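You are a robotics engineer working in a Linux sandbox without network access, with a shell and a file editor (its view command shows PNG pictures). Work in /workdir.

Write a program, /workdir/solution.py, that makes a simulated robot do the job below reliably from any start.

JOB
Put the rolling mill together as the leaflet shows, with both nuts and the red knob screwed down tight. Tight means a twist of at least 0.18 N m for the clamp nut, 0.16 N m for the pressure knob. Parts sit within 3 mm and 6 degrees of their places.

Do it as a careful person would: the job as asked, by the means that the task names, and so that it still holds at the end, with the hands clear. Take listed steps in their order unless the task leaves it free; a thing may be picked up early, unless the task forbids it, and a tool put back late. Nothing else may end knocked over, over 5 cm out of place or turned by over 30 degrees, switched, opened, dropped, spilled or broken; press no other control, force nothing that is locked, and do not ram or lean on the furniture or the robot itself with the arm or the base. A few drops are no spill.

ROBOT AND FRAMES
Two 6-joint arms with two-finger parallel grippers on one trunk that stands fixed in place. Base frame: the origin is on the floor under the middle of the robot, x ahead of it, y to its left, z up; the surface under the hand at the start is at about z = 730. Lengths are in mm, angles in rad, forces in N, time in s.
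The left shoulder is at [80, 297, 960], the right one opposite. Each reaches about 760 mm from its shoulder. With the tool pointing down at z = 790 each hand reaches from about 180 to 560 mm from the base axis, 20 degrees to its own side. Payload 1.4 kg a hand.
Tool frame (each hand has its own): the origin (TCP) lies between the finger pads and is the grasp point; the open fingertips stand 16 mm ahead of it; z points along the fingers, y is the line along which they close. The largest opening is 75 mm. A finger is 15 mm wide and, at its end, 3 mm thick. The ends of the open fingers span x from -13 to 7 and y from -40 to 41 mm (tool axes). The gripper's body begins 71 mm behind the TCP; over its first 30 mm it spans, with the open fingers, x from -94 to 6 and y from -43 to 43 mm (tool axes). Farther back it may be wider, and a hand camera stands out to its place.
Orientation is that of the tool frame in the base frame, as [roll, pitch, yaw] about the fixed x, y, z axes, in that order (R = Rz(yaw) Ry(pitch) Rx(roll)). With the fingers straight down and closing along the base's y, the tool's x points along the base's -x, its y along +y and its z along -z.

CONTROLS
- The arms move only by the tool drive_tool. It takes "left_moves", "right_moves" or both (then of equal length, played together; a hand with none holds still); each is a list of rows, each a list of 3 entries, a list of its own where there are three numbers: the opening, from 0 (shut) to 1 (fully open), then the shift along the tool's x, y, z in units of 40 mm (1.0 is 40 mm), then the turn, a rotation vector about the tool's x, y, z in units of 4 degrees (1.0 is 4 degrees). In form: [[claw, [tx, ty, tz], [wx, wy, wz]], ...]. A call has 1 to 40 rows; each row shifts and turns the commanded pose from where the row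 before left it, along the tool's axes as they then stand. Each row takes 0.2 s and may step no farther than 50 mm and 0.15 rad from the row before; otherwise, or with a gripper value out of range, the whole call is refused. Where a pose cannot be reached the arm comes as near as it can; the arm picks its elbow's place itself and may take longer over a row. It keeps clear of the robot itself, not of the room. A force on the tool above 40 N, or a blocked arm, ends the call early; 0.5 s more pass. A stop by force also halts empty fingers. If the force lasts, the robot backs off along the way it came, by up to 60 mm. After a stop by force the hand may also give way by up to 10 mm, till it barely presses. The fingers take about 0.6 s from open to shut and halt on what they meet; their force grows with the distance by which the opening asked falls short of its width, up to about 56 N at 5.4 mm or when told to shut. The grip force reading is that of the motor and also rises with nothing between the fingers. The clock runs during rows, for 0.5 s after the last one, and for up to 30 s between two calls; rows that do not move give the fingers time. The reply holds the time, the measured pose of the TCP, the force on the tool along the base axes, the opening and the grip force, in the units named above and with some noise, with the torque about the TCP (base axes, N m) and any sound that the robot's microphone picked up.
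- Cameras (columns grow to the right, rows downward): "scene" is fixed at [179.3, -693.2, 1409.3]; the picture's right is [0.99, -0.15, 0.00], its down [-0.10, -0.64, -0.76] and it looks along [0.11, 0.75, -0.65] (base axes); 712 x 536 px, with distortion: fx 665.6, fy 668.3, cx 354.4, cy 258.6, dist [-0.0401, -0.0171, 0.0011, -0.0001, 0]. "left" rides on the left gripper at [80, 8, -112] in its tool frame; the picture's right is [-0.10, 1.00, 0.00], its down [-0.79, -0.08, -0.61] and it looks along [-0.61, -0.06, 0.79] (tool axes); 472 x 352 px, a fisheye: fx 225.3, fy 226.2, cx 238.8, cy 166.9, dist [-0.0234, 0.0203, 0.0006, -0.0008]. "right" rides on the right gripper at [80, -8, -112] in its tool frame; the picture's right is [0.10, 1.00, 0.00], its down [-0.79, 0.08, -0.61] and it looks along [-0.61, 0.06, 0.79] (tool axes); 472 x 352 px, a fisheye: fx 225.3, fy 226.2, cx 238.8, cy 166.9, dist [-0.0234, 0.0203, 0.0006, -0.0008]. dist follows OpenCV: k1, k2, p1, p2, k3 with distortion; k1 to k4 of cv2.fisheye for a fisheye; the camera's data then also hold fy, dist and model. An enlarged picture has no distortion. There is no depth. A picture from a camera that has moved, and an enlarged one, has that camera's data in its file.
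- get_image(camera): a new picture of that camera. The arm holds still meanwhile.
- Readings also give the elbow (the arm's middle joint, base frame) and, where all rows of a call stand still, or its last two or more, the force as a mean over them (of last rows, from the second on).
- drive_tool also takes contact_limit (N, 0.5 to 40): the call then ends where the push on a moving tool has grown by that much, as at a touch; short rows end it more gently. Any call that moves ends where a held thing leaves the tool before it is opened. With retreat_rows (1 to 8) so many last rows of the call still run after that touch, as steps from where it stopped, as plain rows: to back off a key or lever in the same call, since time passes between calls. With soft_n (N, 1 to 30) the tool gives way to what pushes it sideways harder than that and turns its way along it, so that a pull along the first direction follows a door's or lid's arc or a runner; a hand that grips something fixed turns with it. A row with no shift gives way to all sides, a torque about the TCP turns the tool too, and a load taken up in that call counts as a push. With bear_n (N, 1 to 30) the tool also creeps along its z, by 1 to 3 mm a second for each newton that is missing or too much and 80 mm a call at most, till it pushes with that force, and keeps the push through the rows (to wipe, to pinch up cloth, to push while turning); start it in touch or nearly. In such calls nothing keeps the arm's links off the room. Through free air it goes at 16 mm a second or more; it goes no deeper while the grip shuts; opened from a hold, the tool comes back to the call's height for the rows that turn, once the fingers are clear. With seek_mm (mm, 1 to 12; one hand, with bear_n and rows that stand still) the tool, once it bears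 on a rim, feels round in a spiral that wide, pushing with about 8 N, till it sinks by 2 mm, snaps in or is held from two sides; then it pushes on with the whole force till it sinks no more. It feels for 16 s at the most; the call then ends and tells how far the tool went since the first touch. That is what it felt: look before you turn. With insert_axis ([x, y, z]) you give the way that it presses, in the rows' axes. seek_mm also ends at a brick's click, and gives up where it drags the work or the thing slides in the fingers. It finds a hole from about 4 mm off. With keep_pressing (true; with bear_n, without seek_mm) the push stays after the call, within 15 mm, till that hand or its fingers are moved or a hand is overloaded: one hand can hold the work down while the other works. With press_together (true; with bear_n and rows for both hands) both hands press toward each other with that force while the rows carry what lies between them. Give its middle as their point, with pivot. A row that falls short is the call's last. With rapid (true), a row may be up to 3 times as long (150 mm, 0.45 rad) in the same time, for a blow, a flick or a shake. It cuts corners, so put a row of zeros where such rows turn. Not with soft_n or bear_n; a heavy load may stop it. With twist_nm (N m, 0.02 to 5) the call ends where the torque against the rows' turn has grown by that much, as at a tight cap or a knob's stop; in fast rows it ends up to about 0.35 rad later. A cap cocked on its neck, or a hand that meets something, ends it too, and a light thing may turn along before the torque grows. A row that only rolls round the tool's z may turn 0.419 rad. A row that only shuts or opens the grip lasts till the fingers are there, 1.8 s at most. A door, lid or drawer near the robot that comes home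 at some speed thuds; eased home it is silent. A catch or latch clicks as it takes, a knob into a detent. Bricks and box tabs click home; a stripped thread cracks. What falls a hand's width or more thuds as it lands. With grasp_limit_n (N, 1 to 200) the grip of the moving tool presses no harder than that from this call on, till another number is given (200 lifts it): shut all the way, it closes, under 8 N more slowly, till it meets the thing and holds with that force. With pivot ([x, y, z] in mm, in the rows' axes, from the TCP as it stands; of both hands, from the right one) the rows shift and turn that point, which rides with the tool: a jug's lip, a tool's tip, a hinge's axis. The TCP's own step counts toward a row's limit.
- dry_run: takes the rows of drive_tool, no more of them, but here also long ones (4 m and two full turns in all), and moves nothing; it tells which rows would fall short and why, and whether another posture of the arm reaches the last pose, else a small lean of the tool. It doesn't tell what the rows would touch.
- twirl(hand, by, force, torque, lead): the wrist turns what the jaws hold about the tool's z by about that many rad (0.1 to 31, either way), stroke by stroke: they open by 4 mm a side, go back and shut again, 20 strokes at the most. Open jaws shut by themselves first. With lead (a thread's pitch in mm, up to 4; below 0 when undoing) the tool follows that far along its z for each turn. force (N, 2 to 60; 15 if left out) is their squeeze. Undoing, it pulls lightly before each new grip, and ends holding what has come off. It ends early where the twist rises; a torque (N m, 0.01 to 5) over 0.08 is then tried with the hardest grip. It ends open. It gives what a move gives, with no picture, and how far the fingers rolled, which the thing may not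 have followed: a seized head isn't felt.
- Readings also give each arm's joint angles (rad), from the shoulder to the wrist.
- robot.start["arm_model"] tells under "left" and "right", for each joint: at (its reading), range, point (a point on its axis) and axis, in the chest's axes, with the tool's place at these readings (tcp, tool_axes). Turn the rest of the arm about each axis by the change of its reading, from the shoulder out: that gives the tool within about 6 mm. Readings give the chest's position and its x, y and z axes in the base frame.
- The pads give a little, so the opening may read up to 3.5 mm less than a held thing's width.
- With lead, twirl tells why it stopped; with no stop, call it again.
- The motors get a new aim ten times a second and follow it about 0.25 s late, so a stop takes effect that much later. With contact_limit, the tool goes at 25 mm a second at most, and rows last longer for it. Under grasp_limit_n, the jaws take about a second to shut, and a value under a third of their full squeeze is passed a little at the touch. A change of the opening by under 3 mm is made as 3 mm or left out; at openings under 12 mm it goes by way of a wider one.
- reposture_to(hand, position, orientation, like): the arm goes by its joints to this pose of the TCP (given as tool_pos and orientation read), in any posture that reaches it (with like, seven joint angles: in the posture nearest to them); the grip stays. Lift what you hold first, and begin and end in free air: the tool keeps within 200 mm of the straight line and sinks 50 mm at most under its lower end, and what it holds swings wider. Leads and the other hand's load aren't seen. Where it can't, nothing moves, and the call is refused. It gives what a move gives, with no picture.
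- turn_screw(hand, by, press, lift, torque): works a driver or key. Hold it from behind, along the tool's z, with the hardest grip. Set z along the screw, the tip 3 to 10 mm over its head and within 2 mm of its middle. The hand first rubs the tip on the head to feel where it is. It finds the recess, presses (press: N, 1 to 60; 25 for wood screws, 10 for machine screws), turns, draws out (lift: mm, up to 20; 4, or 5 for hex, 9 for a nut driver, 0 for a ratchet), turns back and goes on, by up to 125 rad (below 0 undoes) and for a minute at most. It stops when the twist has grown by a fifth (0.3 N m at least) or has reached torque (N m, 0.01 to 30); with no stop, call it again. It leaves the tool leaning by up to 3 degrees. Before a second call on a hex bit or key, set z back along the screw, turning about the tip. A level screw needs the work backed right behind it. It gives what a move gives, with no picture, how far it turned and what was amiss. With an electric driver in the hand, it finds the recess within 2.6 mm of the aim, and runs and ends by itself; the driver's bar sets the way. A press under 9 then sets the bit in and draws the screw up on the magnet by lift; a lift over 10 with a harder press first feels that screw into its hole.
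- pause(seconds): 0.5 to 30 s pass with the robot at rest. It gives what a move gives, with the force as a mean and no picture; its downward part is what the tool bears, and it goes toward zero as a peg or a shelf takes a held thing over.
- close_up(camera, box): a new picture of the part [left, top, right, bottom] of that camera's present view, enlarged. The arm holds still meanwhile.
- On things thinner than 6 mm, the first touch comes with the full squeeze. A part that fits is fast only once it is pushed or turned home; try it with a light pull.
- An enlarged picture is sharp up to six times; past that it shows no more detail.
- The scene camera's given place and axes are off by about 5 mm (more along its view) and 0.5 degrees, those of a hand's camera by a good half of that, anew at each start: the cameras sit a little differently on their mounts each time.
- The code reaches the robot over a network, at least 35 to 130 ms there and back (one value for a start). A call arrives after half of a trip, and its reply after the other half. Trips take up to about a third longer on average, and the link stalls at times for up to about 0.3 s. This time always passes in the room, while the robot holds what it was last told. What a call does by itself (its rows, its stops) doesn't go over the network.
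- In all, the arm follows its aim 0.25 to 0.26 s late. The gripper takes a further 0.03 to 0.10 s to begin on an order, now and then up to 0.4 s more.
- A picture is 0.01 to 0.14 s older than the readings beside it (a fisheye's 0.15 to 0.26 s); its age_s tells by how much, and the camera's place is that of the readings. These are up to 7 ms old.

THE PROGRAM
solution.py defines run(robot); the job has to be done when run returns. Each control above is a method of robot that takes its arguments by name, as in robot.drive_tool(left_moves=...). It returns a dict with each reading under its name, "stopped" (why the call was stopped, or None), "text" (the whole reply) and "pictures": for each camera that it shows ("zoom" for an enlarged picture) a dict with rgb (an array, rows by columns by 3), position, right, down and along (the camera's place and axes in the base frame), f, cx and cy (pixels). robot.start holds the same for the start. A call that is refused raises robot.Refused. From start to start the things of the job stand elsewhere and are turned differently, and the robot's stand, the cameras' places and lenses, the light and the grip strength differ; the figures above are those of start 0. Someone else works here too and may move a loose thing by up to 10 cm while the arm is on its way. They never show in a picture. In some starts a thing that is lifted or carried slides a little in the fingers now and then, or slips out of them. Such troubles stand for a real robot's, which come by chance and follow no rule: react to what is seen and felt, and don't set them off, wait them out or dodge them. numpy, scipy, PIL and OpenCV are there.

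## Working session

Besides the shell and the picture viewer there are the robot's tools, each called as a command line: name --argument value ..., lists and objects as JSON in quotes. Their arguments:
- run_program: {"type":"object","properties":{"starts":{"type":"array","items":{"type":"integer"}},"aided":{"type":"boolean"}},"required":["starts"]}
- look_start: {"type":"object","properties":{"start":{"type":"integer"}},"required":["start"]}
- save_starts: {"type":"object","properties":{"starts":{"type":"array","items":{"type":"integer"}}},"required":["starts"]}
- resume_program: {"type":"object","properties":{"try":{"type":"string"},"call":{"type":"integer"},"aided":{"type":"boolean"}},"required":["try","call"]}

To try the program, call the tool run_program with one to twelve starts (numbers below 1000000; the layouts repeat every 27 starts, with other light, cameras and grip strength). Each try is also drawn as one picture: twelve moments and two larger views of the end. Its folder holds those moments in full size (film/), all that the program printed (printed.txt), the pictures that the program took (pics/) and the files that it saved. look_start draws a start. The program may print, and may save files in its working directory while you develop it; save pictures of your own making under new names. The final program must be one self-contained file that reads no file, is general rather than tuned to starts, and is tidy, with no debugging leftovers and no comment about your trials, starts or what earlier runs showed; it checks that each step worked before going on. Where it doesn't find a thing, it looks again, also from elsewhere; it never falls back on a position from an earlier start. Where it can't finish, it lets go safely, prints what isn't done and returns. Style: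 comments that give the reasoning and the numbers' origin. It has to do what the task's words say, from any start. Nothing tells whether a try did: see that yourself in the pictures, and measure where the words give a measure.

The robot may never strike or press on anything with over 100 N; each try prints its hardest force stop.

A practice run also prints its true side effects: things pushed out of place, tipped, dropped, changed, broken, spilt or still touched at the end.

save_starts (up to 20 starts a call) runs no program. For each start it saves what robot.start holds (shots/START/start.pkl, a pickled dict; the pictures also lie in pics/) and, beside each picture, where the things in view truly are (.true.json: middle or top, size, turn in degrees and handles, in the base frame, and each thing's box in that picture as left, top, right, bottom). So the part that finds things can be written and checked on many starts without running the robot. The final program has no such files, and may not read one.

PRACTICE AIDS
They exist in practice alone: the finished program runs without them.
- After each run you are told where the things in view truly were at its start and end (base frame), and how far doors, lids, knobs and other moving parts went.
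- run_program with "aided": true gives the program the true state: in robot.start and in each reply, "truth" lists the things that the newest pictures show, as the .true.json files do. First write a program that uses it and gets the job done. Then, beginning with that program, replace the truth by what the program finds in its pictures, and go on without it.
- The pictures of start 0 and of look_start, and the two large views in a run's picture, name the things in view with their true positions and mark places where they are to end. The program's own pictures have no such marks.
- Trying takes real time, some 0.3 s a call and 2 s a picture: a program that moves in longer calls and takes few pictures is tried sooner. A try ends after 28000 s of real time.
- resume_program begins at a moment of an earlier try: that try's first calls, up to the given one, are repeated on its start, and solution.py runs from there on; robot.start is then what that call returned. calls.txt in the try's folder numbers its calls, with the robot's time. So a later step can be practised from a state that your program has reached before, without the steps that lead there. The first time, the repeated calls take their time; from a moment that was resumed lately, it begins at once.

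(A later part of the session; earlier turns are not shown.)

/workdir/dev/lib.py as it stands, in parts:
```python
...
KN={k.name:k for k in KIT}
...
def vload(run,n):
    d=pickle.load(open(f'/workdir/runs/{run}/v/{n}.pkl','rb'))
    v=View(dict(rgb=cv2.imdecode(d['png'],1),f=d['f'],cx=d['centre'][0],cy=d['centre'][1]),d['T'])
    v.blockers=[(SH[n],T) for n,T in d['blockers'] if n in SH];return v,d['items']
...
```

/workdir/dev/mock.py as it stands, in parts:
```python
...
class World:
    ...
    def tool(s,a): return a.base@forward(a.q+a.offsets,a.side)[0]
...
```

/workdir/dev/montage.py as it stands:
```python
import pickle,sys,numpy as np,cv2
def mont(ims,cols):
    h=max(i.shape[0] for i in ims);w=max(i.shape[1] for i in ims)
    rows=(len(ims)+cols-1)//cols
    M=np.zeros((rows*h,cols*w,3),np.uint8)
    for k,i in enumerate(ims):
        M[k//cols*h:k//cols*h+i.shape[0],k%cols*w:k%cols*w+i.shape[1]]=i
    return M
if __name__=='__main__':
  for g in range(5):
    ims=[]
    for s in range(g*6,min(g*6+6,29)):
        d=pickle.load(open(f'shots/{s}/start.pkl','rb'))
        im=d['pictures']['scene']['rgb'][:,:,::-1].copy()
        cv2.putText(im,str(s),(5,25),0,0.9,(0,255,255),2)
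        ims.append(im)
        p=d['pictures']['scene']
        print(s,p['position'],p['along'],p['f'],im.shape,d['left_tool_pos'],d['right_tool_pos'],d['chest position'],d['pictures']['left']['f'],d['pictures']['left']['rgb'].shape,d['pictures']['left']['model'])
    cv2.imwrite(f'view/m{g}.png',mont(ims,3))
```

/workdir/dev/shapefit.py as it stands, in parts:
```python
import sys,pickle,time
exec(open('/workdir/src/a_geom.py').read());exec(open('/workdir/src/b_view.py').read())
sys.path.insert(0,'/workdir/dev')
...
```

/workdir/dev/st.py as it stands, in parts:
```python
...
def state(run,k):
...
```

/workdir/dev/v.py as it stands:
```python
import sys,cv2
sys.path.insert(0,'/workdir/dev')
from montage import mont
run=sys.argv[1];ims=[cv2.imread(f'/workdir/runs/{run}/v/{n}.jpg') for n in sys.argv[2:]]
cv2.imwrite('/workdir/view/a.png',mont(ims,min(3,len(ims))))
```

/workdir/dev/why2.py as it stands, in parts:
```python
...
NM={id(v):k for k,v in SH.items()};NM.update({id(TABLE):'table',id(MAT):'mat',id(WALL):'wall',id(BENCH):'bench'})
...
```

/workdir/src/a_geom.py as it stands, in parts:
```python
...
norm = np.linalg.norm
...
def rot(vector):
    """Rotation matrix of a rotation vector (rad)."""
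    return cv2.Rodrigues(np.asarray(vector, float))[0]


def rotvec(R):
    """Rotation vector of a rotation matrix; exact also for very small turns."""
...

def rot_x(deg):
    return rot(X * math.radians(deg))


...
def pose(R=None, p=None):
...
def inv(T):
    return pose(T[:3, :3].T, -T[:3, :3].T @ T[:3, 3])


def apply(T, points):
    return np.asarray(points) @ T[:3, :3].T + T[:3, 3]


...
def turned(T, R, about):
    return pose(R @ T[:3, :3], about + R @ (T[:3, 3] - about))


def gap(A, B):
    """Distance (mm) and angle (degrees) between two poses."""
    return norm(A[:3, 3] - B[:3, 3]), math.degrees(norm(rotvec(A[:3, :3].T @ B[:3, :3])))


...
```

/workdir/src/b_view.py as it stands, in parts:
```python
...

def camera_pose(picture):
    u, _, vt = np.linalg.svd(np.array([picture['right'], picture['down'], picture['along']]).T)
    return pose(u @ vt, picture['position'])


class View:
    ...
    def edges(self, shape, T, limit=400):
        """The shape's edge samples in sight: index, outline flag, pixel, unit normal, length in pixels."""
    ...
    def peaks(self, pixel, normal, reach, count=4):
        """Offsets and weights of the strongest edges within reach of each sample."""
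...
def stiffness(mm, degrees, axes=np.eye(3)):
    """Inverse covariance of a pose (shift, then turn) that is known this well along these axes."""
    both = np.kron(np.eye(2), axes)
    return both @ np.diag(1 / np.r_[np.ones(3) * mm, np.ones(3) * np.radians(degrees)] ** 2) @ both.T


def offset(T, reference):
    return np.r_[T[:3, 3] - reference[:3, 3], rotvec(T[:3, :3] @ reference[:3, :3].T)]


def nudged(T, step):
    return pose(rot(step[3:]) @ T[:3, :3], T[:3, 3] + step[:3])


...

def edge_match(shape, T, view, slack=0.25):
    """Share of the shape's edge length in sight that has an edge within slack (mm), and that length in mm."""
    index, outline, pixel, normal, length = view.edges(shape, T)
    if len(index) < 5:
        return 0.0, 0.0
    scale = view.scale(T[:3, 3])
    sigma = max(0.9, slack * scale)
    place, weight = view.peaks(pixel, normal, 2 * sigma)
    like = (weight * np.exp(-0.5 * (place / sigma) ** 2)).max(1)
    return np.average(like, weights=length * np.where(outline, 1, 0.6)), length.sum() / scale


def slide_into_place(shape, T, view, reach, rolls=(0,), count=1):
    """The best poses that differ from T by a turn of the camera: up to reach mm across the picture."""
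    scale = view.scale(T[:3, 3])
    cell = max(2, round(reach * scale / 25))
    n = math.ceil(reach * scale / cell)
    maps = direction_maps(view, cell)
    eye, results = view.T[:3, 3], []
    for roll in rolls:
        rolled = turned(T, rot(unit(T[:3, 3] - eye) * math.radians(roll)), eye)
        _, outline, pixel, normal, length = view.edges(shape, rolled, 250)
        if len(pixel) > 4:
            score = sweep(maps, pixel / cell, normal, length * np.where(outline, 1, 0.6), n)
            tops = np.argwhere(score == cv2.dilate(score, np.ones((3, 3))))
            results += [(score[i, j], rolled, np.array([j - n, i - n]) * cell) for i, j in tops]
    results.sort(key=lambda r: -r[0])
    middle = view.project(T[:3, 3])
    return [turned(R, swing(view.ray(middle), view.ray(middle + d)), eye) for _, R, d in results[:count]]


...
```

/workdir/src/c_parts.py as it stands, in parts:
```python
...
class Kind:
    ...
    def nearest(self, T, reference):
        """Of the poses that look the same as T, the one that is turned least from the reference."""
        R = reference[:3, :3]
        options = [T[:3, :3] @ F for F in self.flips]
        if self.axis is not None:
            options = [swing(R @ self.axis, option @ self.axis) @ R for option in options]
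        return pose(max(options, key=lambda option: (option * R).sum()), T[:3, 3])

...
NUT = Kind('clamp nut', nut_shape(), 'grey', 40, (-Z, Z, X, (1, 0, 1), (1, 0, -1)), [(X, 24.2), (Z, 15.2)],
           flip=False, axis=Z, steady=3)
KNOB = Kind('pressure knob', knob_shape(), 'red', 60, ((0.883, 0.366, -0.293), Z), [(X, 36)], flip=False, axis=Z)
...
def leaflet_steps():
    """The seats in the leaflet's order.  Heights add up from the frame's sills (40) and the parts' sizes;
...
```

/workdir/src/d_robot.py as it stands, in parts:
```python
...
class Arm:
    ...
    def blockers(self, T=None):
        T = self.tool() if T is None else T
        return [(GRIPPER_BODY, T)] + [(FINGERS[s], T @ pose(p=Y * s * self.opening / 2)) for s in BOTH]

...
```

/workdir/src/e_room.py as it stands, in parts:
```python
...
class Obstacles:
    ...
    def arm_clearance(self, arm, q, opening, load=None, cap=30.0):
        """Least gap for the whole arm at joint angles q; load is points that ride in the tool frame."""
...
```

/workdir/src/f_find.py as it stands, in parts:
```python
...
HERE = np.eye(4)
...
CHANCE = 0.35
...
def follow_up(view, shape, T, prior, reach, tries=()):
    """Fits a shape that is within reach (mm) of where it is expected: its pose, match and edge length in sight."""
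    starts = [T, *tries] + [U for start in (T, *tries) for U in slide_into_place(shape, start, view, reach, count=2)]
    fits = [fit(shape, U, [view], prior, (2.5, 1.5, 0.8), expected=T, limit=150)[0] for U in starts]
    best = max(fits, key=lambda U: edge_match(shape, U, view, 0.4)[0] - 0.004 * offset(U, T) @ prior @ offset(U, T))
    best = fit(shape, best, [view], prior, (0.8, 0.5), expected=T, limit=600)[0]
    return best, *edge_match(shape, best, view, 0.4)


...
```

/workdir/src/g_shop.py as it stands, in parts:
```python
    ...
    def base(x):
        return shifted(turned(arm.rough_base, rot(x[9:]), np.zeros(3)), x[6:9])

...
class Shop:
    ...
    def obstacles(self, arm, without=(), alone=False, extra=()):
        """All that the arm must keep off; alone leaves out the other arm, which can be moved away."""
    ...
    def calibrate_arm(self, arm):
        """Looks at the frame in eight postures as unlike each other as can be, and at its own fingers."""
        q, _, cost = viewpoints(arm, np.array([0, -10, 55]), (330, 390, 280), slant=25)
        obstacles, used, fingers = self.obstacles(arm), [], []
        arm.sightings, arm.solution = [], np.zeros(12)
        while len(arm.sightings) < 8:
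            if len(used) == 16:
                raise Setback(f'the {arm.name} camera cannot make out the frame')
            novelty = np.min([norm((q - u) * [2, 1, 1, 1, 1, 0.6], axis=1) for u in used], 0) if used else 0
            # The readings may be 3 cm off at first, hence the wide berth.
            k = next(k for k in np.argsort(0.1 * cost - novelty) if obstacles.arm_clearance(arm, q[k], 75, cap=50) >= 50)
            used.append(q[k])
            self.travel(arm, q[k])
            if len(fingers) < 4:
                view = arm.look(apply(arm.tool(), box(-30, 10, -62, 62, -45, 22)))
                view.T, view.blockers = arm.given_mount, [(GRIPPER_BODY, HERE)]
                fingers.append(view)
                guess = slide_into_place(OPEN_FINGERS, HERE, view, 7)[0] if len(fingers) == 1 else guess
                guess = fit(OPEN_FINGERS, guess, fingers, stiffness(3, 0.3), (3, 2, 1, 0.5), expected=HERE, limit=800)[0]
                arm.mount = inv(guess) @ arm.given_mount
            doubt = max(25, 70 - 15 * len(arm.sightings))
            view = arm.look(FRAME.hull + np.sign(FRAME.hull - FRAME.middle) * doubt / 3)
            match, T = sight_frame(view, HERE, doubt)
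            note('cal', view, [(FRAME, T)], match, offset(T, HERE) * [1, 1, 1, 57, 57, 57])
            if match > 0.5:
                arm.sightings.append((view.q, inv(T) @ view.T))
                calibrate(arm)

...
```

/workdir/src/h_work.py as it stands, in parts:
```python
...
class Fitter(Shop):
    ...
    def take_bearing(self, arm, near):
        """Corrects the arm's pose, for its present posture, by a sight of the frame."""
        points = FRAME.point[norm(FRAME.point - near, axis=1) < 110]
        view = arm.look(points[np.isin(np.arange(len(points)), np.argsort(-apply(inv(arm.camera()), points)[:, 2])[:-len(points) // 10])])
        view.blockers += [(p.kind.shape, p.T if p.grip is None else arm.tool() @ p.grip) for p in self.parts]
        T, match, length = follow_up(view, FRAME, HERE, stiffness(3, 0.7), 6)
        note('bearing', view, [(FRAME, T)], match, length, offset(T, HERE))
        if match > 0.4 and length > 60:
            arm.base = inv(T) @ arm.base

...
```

```bash
cd /workdir; cat > dev/lg.sh <<'EOF'
#!/bin/sh
# lg.sh RUN FROM TO [grep -v pattern]: log between call numbers
awk -v a=$2 -v b=$3 '{n=substr($1,2)+0} n>=a && n<=b' /workdir/runs/$1/log.txt | grep -v "${4:-SAG}" | sed 's/array//g; s/  */ /g; s/\[ /[/g; s/ \]/]/g' | cut -c1-${W:-170} | uniq
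EOF
chmod +x dev/lg.sh; dev/lg.sh 025_start14 0 175
```

```text
c8 cal #1 0.55 [17.2 17.4 -10.5 3.3 1. -0.6]
c11 cal #2 0.66 [-0.6 -9.5 5.6 -1.3 2. 0.]
c14 cal #3 0.66 [-1. -3.9 0.2 -34.9 13.2 -14.5]
c17 cal #4 0.63 [0.6 -3.3 1.4 -20.7 19.9 -2.3]
c19 cal #5 0.68 [2.4 5. -3.5 35.2 -11.6 36.7]
c21 cal #6 0.73 [-2. 0.2 -1.9 0.8 -0. -0.3]
c23 cal #7 0.66 [3.2 4. 2.1 28.8 -27.2 34.9]
c26 cal #8 0.66 [-0.2 -1.7 2. -31.9 14.2 -0.6]
c30 cal #9 0.71 [-13.5 -1.4 -8. -2.5 1.9 3.3]
c34 cal #10 0.69 [-2.8 -4. -5.3 0.3 -1.1 -0.4]
c37 cal #11 0.68 [0.5 2.3 -1.9 20.3 6.7 11.3]
c40 cal #12 0.67 [-2. 3.8 2.2 0.7 0.5 0.6]
c42 cal #13 0.67 [3. -4.3 -2. -36.5 -13. -33.2]
c44 cal #14 0.65 [2.4 -3.4 -1.9 -0.8 -0.3 -0.2]
c46 cal #15 0.69 [-1.8 -1.1 -2. -16.2 26.9 2.2]
c48 cal #16 0.69 [-0.2 1.1 -1.7 -5.5 18.7 16.]
c86 survey 15 missing ['clamp nut'] 95 289
c86 STEP -1 pressure knob real 289 cpu 56 sim 218 {'drive_tool': 146, 'close_up': 30}
c86 STEP 0 short bearing block real 289 cpu 57 sim 218 {'drive_tool': 146, 'close_up': 30}
c91 inspect #17
c91 inspect #18
c91 found [103. 274. 10.] 41.58 [('short bearing block', ([104., 273., 10.]), ([0., -0., 1.]))] 328
c91 route short bearing block l tilt46 x[-0.7 -0.2 -0.7] w24+22 s0 @[89. 268. 19.] > l tilt45 x[-0.7 0. -0.7] w24+16 s0 @[-16. -44. 59.]
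c93 fit #19 0.91 323.71 [-0.5 1.1 -0.4 0.1 1.3 0.3]
c95 fit #20 0.91 323.29 [0.5 2.6 0. 0. -0. 0.4]
c95 near [2.5 1.3 0.9]
c97 fit #21 0.89 310.05 [-0. -0.2 0.5 0. -0.2 0.]
c97 near [0.4 1.8 1.]
c98 width 24.00 24.10
c101 fit #22 0.92 246.99 [1.1 0.4 -1.3 -3.1 8. 0.9]
c103 fit #23 0.90 226.18 [0. 0.1 0.1 0. -0. 0.3]
c104 bearing #24 0.70 941.90 [-2. -1.7 -0.4 -0.2 0.8 -0.1]
c107 fit #25 0.92 224.82 [0.1 0.1 0. 0.1 -0. 0.3]
c108 bearing #26 0.67 1161.61 [1.6 0.9 0.6 0. -0.1 0.2]
c108 lined up [-1.2 -1.9 2.3 -0.1 -0.2 0.1] [0.2 0.1 -4.3 1.4 -0.4 0.1]
c110 fit #27 0.90 224.81 [-0. 0. 0. 0. 0. 0.1]
c111 bearing #28 0.69 1245.28 [-0. -0.3 0. 0. -0. -0.1]
c111 lined up [0.7 -0.4 2.7 0. -0.2 0.2] [0.4 0.9 -3.7 1.6 -1.6 0.6]
c112 advance 17.00 [1.7 0.8 5.6 -0.1 -0.4 0.2]
c113 advance 17.00 [3.4 -1.4 4.3 -0.6 -0.8 0.2]
c114 advance 52.00 [4. -1.3 35.3 -0. -3.6 1.4]
c115 advance 52.00 [4.4 -1.6 35.4 0.2 -4. 1.2]
c116 advance 52.00 [4.4 -2.2 35.2 0.2 -4.2 1.4]
c117 fit #29 0.91 193.90 [-0.3 0.2 0.1 0.1 -0.3 0.7]
c118 bearing #30 0.67 1227.59 [0.5 0.6 -2.2 -0.1 0.3 0.1]
c118 jam [3.3 -2.6 78.4 0.4 -4.8 1.9]
c121 fit #31 0.90 224.77 [0.3 -0.1 -0. -0. 0. -0.2]
c122 bearing #32 0.65 1292.10 [0.2 -0.7 2.3 0. -0.3 -0.1]
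c122 lined up [2.9 -0.7 -1.6 -0.3 0.1 -0.] [0.2 -0.2 -2.3 3.7 -2.1 1.1]
c124 fit #33 0.90 224.79 [0.1 -0.1 -0. -0. -0. -0.3]
c125 bearing #34 0.64 1296.35 [-0.7 -0.8 0.3 -0. 0.1 -0.1]
c125 lined up [0.4 -0.7 -3.1 -0.2 0.2 -0.3] [0.3 -2. -2.5 5.1 -1.1 -0.3]
c126 advance 17.00 [2.9 -0.5 8.6 -0.5 -0.8 0.4]
c128 advance 17.00 [2.9 -2.9 8.6 -1.1 -1.3 0.3]
c130 advance 17.00 [2.6 -2.3 8.7 -0.8 -1.1 0.1]
c131 fit #35 0.92 199.17 [-0.2 0.2 0. 0. -0.1 0.5]
c132 bearing #36 0.68 1229.67 [-0.7 -0.2 -1.2 0.1 -0. 0.]
c132 jam [3.3 -2.2 79.2 -0.9 -1.2 0.6]
c135 fit #37 0.92 224.76 [0.1 -0.1 -0. -0.1 0. -0.2]
c136 bearing #38 0.66 1296.91 [0.9 0.3 0.8 -0.1 0. 0.]
c136 lined up [-0.8 -0.5 -1.3 0.3 0.1 -0.2] [0.1 -2.1 -2.7 4.8 -1.3 0.]
c137 advance 17.00 [0.9 2.9 5.4 0.3 -0.4 0.2]
c138 advance 17.00 [0.9 2.2 5.7 0.2 -0.5 0.3]
c139 advance 17.00 [1.2 2.5 5.5 0.3 -0.6 0.5]
c140 fit #39 0.92 274.98 [-0.4 -0.6 1.3 -0.1 -9.2 -2.2]
c141 bearing #40 0.66 1303.46 [0.6 1.1 -0.5 -0. -0. 0.1]
c141 jam [-0.8 -0.7 78.3 0.1 -9.8 -1.9]
c144 fit #41 0.92 244.26 [0.7 0.2 -1.5 0.1 9.3 0.8]
c145 bearing #42 0.69 1266.32 [-0.1 -0.4 0.5 0.1 0. -0.1]
c145 lined up [1.2 -0.5 3. -0.1 8.9 1.] [0.6 -1.2 0. 2.9 -2.7 -0.8]
c147 fit #43 0.90 223.43 [-0.4 0.4 0.2 -0.2 0.2 1.3]
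c148 bearing #44 0.66 1296.00 [-0.2 -0.2 0.2 -0.1 -0. -0.1]
c148 lined up [-1.3 0.9 -4.3 0.1 0.8 1.2] [0.4 -2.6 -1.4 3.5 -1.4 -0.8]
c150 fit #45 0.91 242.95 [0.3 -0.4 -0.1 -0.2 0.1 -1.1]
c151 bearing #46 0.64 1271.79 [0.2 0.3 -0.1 0.1 0. 0.1]
c151 lined up [-0.4 1.1 -3.6 0.3 0.3 -1.1] [0.1 -4.5 -1.5 2.8 -2.8 -0.7]
c152 advance 17.00 [1. -1.4 9.4 -0.8 -0.4 0.1]
c154 advance 17.00 [2.4 -4.1 9.7 -1.4 -1.1 0.]
c156 advance 17.00 [0.2 -2.4 9.1 -0.6 -0.7 0.]
c157 fit #47 0.79 144.95 [-0. 0.3 -1.5 0.4 2.3 1.]
c158 bearing #48 0.68 1236.54 [-0.7 -1.1 -0.8 0.1 0. -0.1]
c158 jam [2. -0.1 77.3 -0.3 1.5 1.]
c161 fit #49 0.90 222.09 [-0.3 0.1 1.6 -0.2 -2.4 0.2]
c162 bearing #50 0.67 1243.02 [0.8 1.4 0.9 -0. -0.1 0.1]
c162 lined up [-0.6 -1.6 1.4 -0.3 -2.4 0.] [-0.2 -4.3 -1.7 3.5 -3.1 -0.8]
c164 fit #51 0.92 304.11 [0.7 -0.6 1.3 -0.4 -8.8 -1.8]
c165 bearing #52 0.67 1217.87 [-0.2 -0.1 -0.2 -0. 0. -0.2]
c165 lined up [2. -1.4 7.7 -1. -9.4 -1.7] [-0.7 4.8 -7.2 12.1 -3.3 0.5]
c167 fit #53 0.92 222.16 [-0.7 0.2 -1.2 0.3 8.7 0.6]
c168 bearing #54 0.69 1170.50 [-0.2 0.8 -0.3 0.1 0.2 0.1]
c168 lined up [8. -7.2 17.4 -1.7 5.7 1.] [-0.6 15.4 1.6 33.1 -12.2 1.9]
c170 fit #55 0.90 220.76 [0.1 0.2 0. -0. -0. 0.7]
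c171 bearing #56 0.70 1053.50 [-0.7 -0.5 -0.3 0.1 -0.1 -0.1]
c171 lined up [7.7 -5.7 16.1 -1.7 -2.3 1.2] [1.6 19.8 16.5 46.4 -23.9 0.4]
c172 advance 17.00 [8.2 -4. 15.6 -1.2 -2.6 0.8]
c174 advance 17.00 [-5.7 3.4 -4.3 0.9 1.4 -0.4]
c175 advance 52.00 [-0.8 2. 20.1 0.5 -1.7 1.1]
```

```bash
cd /workdir && python dev/v.py 025_start14 27 29 30 35 39 47
```

```text
(no output)
```

View /workdir/view/a.png

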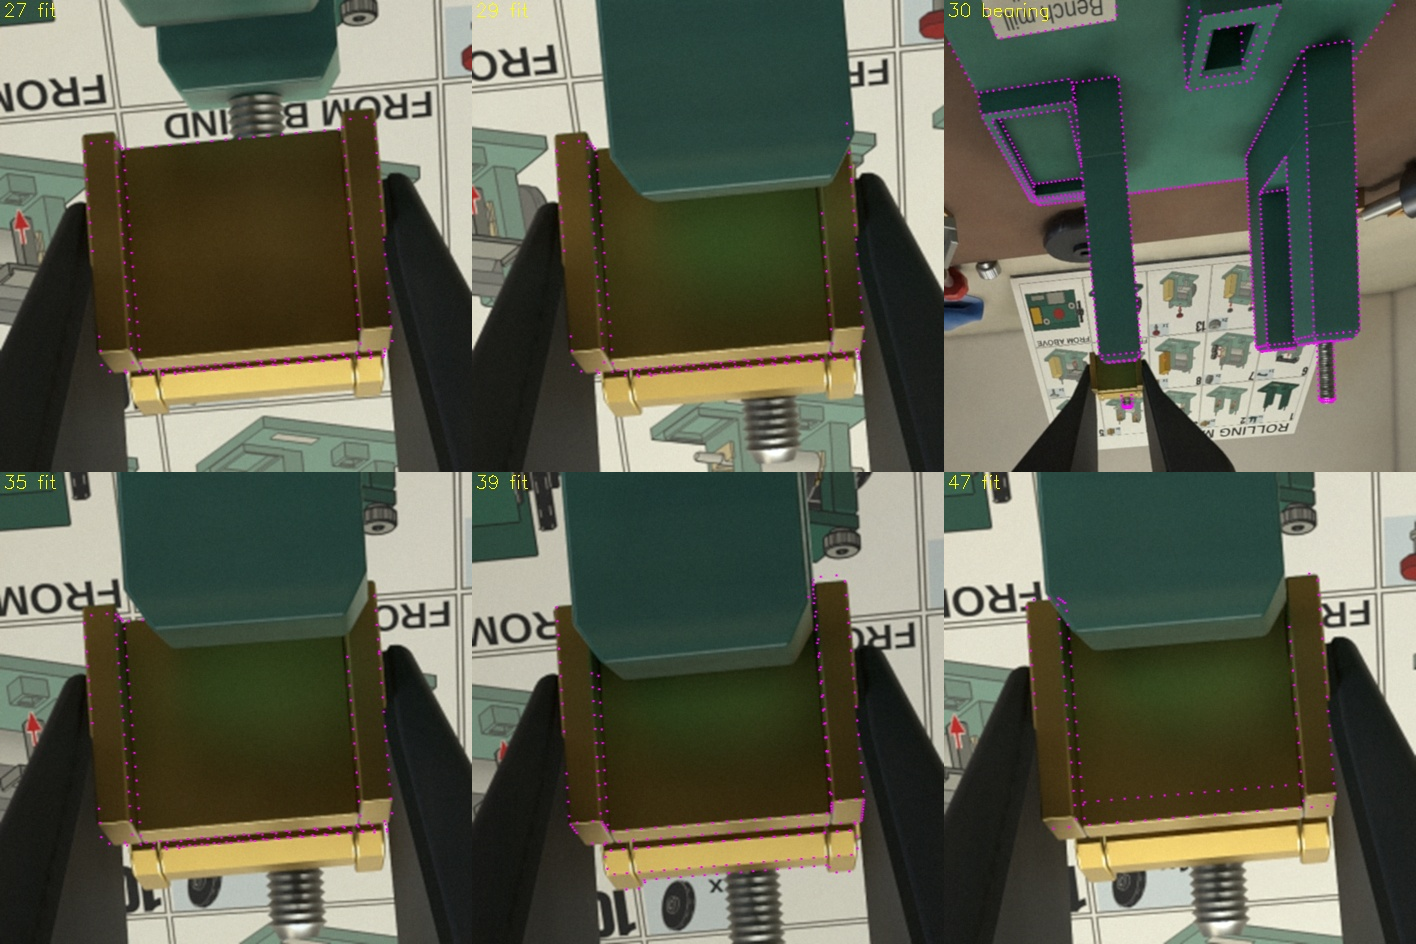

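```bash
cd /workdir && python - <<'EOF'
p='/workdir/src/b_view.py';s=open(p).read()
old=s[s.index("def edge_match("):s.index("def slide_into_place(")]
new='''def edge_match(shape, T, view, slack=0.25, once=False):
    """Share of the shape's edge length in sight that has an edge within slack (mm), and that length in mm.

    With once, edges of the shape that fall on the same edge of the picture count as one."""
    index, outline, pixel, normal, length = view.edges(shape, T)
    if len(index) < 5:
        return 0.0, 0.0
    scale = view.scale(T[:3, 3])
    sigma = max(0.9, slack * scale)
    place, weight = view.peaks(pixel, normal, 2 * sigma)
    like = weight * np.exp(-0.5 * (place / sigma) ** 2)
    if once:
        pixel = pixel + normal * np.take_along_axis(place, like.argmax(1)[:, None], 1)
        across, along = (way @ pixel.T - (way * pixel).sum(1)[:, None] for way in (normal, normal[:, ::-1] * [1, -1]))
        same = (abs(across) < sigma) & (abs(normal @ normal.T) > 0.98)
        length = length / np.maximum((same * np.maximum(1 - abs(along) / length, 0)).sum(1), 1)
    return np.average(like.max(1), weights=length * np.where(outline, 1, 0.6)), length.sum() / scale


'''
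s=s.replace(old,new)
s=s.replace('''def camera_pose(picture):
    u, _, vt = np.linalg.svd(np.array([picture['right'], picture['down'], picture['along']]).T)
    return pose(u @ vt, picture['position'])
''','''def camera_pose(picture):
    return pose(nearest_rotation(np.array([picture['right'], picture['down'], picture['along']]).T), picture['position'])
''')
s=s.replace("return pose(rot(step[3:]) @ T[:3, :3], T[:3, 3] + step[:3])","return pose(nearest_rotation(rot(step[3:]) @ T[:3, :3]), T[:3, 3] + step[:3])")
open(p,'w').write(s)
p='/workdir/src/a_geom.py';s=open(p).read()
s=s.replace('''def rot_x(deg):''','''def nearest_rotation(M):
    u, _, vt = np.linalg.svd(M)
    return u @ vt


def rot_x(deg):''')
open(p,'w').write(s)
p='/workdir/src/c_parts.py';s=open(p).read()
s=s.replace("        R = reference[:3, :3]\n","        R = nearest_rotation(reference[:3, :3])\n")
open(p,'w').write(s)
p='/workdir/src/f_find.py';s=open(p).read()
s=s.replace('''    best = max(fits, key=lambda U: edge_match(shape, U, view, 0.4)[0] - 0.004 * offset(U, T) @ prior @ offset(U, T))
''','''    fits = [U for k, U in enumerate(fits) if all(max(gap(U, other)) > 0.3 for other in fits[:k])]
    match, length = np.array([edge_match(shape, U, view, 0.4, once=True) for U in fits]).T
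    gain = (match - CHANCE) * length / (length.max() + 1) - [0.004 * offset(U, T) @ prior @ offset(U, T) for U in fits]
    best = fits[gain.argmax()]
''')
open(p,'w').write(s)
p='/workdir/src/g_shop.py';s=open(p).read()
s=s.replace("offset(T, HERE) * [1, 1, 1, 57, 57, 57])","offset(T, HERE))")
open(p,'w').write(s)
EOF
cat > dev/t.py <<'EOF'
import sys;sys.path.insert(0,'/workdir/dev')
from st import *
D=np.array([1,1,1,57.3,57.3,57.3])
v0,it0=vload('025_start14',39);grip=inv(v0.blockers[0][1])@it0[0][1];grip=nudged(grip,np.zeros(6))
for n in (22,23,27,29,35,41,47):
    v,it=vload('025_start14',n);tool=v.blockers[0][1];k=KN[it[0][0]]
    for E in (tool@grip,it[0][1]):
        tries=[turned(E,rot(tool[:3,1]*a),apply(tool,8*Z)) for a in (-.3,-.12,.12,.3)];t=time.time()
        T,m,l=follow_up(v,k.shape,E,stiffness([4,1.5,4],[3,8,3],tool[:3,:3]),7,tries);print(n,(offset(T,tool@grip)*D).round(1),'%.2f %.0f %.2fs'%(m,l,time.time()-t))
seats=leaflet_steps();R=collections.defaultdict(list)
for run in ('024_start0','024_start3','024_start21','025_start5'):
    L=open(f'/workdir/runs/{run}/log.txt').read().split('\n')
    for i,l in enumerate(L):
        if ' measure ' in l:
            v,it=vload(run,int(L[i-1].split()[2][1:]));k=KN[it[0][0]];old=it[0][1]
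            if k in(NUT,KNOB): continue
            S=min((s.T for s in seats if s.kind is k),key=lambda S:norm(S[:3,3]-old[:3,3]))
            tries=[nudged(S,np.r_[0,0,0,a]) for a in ([0,.1,0],[0,-.1,0],[.1,0,0],[-.1,0,0])]
            T,m,l=follow_up(v,k.shape,S,stiffness(5,3),12,tries);R[k.name].append((k.gap(old,S)[1],k.gap(T,S)[1]))
for k,r in R.items(): r=np.array(r);print(k,len(r),r.mean(0),r.max(0))
EOF
OMP_NUM_THREADS=1 python dev/t.py
```

```text
22 [ 1.3  0.5 -0.5 -0.4  0.9  0. ] 0.90 302 0.34s
22 [ 1.4  0.5 -0.5 -0.4  0.9  0.1] 0.89 301 0.24s
23 [ 0.9 -0.  -0.1 -0.   1.2 -0.1] 0.91 305 0.34s
23 [ 0.9 -0.  -0.1 -0.   1.2 -0.1] 0.91 305 0.25s
27 [ 0.2 -0.  -0.2 -0.2  0.6 -0.1] 0.90 310 0.32s
27 [ 0.3 -0.  -0.2 -0.1  0.6 -0.1] 0.90 309 0.28s
29 [-0.1 -0.  -0.  -0.1  0.2 -0.2] 0.91 271 0.34s
29 [-0.1 -0.  -0.  -0.1  0.2 -0.1] 0.91 270 0.27s
35 [-0.1 -0.1  0.  -0.1 -0.  -0.3] 0.92 278 0.34s
35 [-0.2  0.8 -0.  -0.2  0.   2.6] 0.85 263 0.28s
41 [ 1.  -0.1 -0.2 -0.1  0.1 -0.3] 0.89 307 0.37s
41 [ 0.1  0.3 -0.1  0.1  3.8  1. ] 0.86 253 0.30s
47 [ 0.2 -0.1  0.1 -0.3  0.4 -0.2] 0.91 276 0.34s
47 [ 0.1 -0.1  0.1 -0.3  0.4 -0.1] 0.91 276 0.26s
short bearing block 20 [1.87 1.86] [4.71 4.66]
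plain roller 10 [0.42 0.52] [0.66 1.16]
tall bearing block 20 [1.24 1.05] [4.39 5.18]
dimpled roller 10 [0.56 0.62] [1.25 0.98]
pressure yoke 10 [0.83 0.96] [1.62 1.98]
gear guard 20 [0.65 0.63] [1.44 1.5 ]
hand wheel 21 [0.72 0.71] [1.24 1.24]
feed rest 20 [0.62 0.61] [1.28 1.23]
bridge plate 10 [0.46 0.44] [1.04 1.04]
steel gear 10 [0.23 0.42] [0.41 2.18]
```

```bash
cd /workdir && dev/lg.sh 025_start7 50 200 | head; cat > dev/t.py <<'EOF'
import sys;sys.path.insert(0,'/workdir/dev')
from why2 import *
shop,seats=state('025_start7',0)
print(shop.scenery[-1][1][:3,3],np.degrees(rotvec(shop.scenery[-1][1][:3,:3])))
for a in shop.arms:
    o=shop.obstacles(a);print(a.name,a.q,a.tool()[:3,3],o.arm_clearance(a,a.q,75,cap=80))
    for sh,B in o.things:
        c=Obstacles([(sh,inv(B))]).arm_clearance(a,a.q,75,cap=80)
        if c<40: print('   ',NM[id(sh)],c)
    home=np.array([0.25 * a.side, -0.35, 1.35, 1.35, 0, 0]);print('home',o.arm_clearance(a,home,75,cap=80),a.offsets,a.base[:3,3])
EOF
OMP_NUM_THREADS=1 python dev/t.py; grep FAILED mock/*.txt; ls mock | wc -l
```

```text
c51 cal #16 0.73 [-2. 2.2 -0.9 13.7 10.5 16.3]
c93 survey 15 missing ['dimpled roller'] 113 263
c93 STEP -1 pressure knob real 263 cpu 60 sim 179 {'drive_tool': 118, 'close_up': 31}
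c100 inspect #17
c100 inspect #18
c100 found [203. -89. 4.] 48.77 [] 293
c106 inspect #19
c106 inspect #20
c106 found [203. -89. 4.] 140.77 [] 307
c106 STEP 0 short bearing block real 308 cpu 67 sim 228 {'drive_tool': 149, 'close_up': 34}
[231.28   9.39  -8.92] [-0.   -0.   -1.33]
left [-1.59 -0.48  2.6   0.12  0.57 -1.43] [-273.63 -125.72  256.87] 16.83926010131836
    bench 16.83926010131836
home 80 [-0.    0.01  0.   -0.01  0.04 -0.05] [-441.57 -131.45 -743.81]
right [-0.25 -0.36  1.35  1.35 -0.01  0.  ] [-157.86 -494.47  440.46] 80
home 80 [-0.    0.    0.01  0.07 -0.02 -0.01] [-430.53 -131.   -741.68]
mock/1.txt:2 plain roller FAILED cpu 3 sim 42
mock/18.txt:10 hand wheel FAILED cpu 84 sim 114
27
```

```bash
cd /workdir && ls && wc -l src/*.py && ls -d */ | head -50
```

```text
dev
mock
pics
runs
shots
solution.py
src
start0
view
   227 src/a_geom.py
   222 src/b_view.py
   186 src/c_parts.py
   272 src/d_robot.py
   136 src/e_room.py
   260 src/f_find.py
   230 src/f_plan.py
   298 src/g_shop.py
   513 src/h_work.py
  2344 total
dev/
mock/
pics/
runs/
shots/
src/
start0/
view/
```

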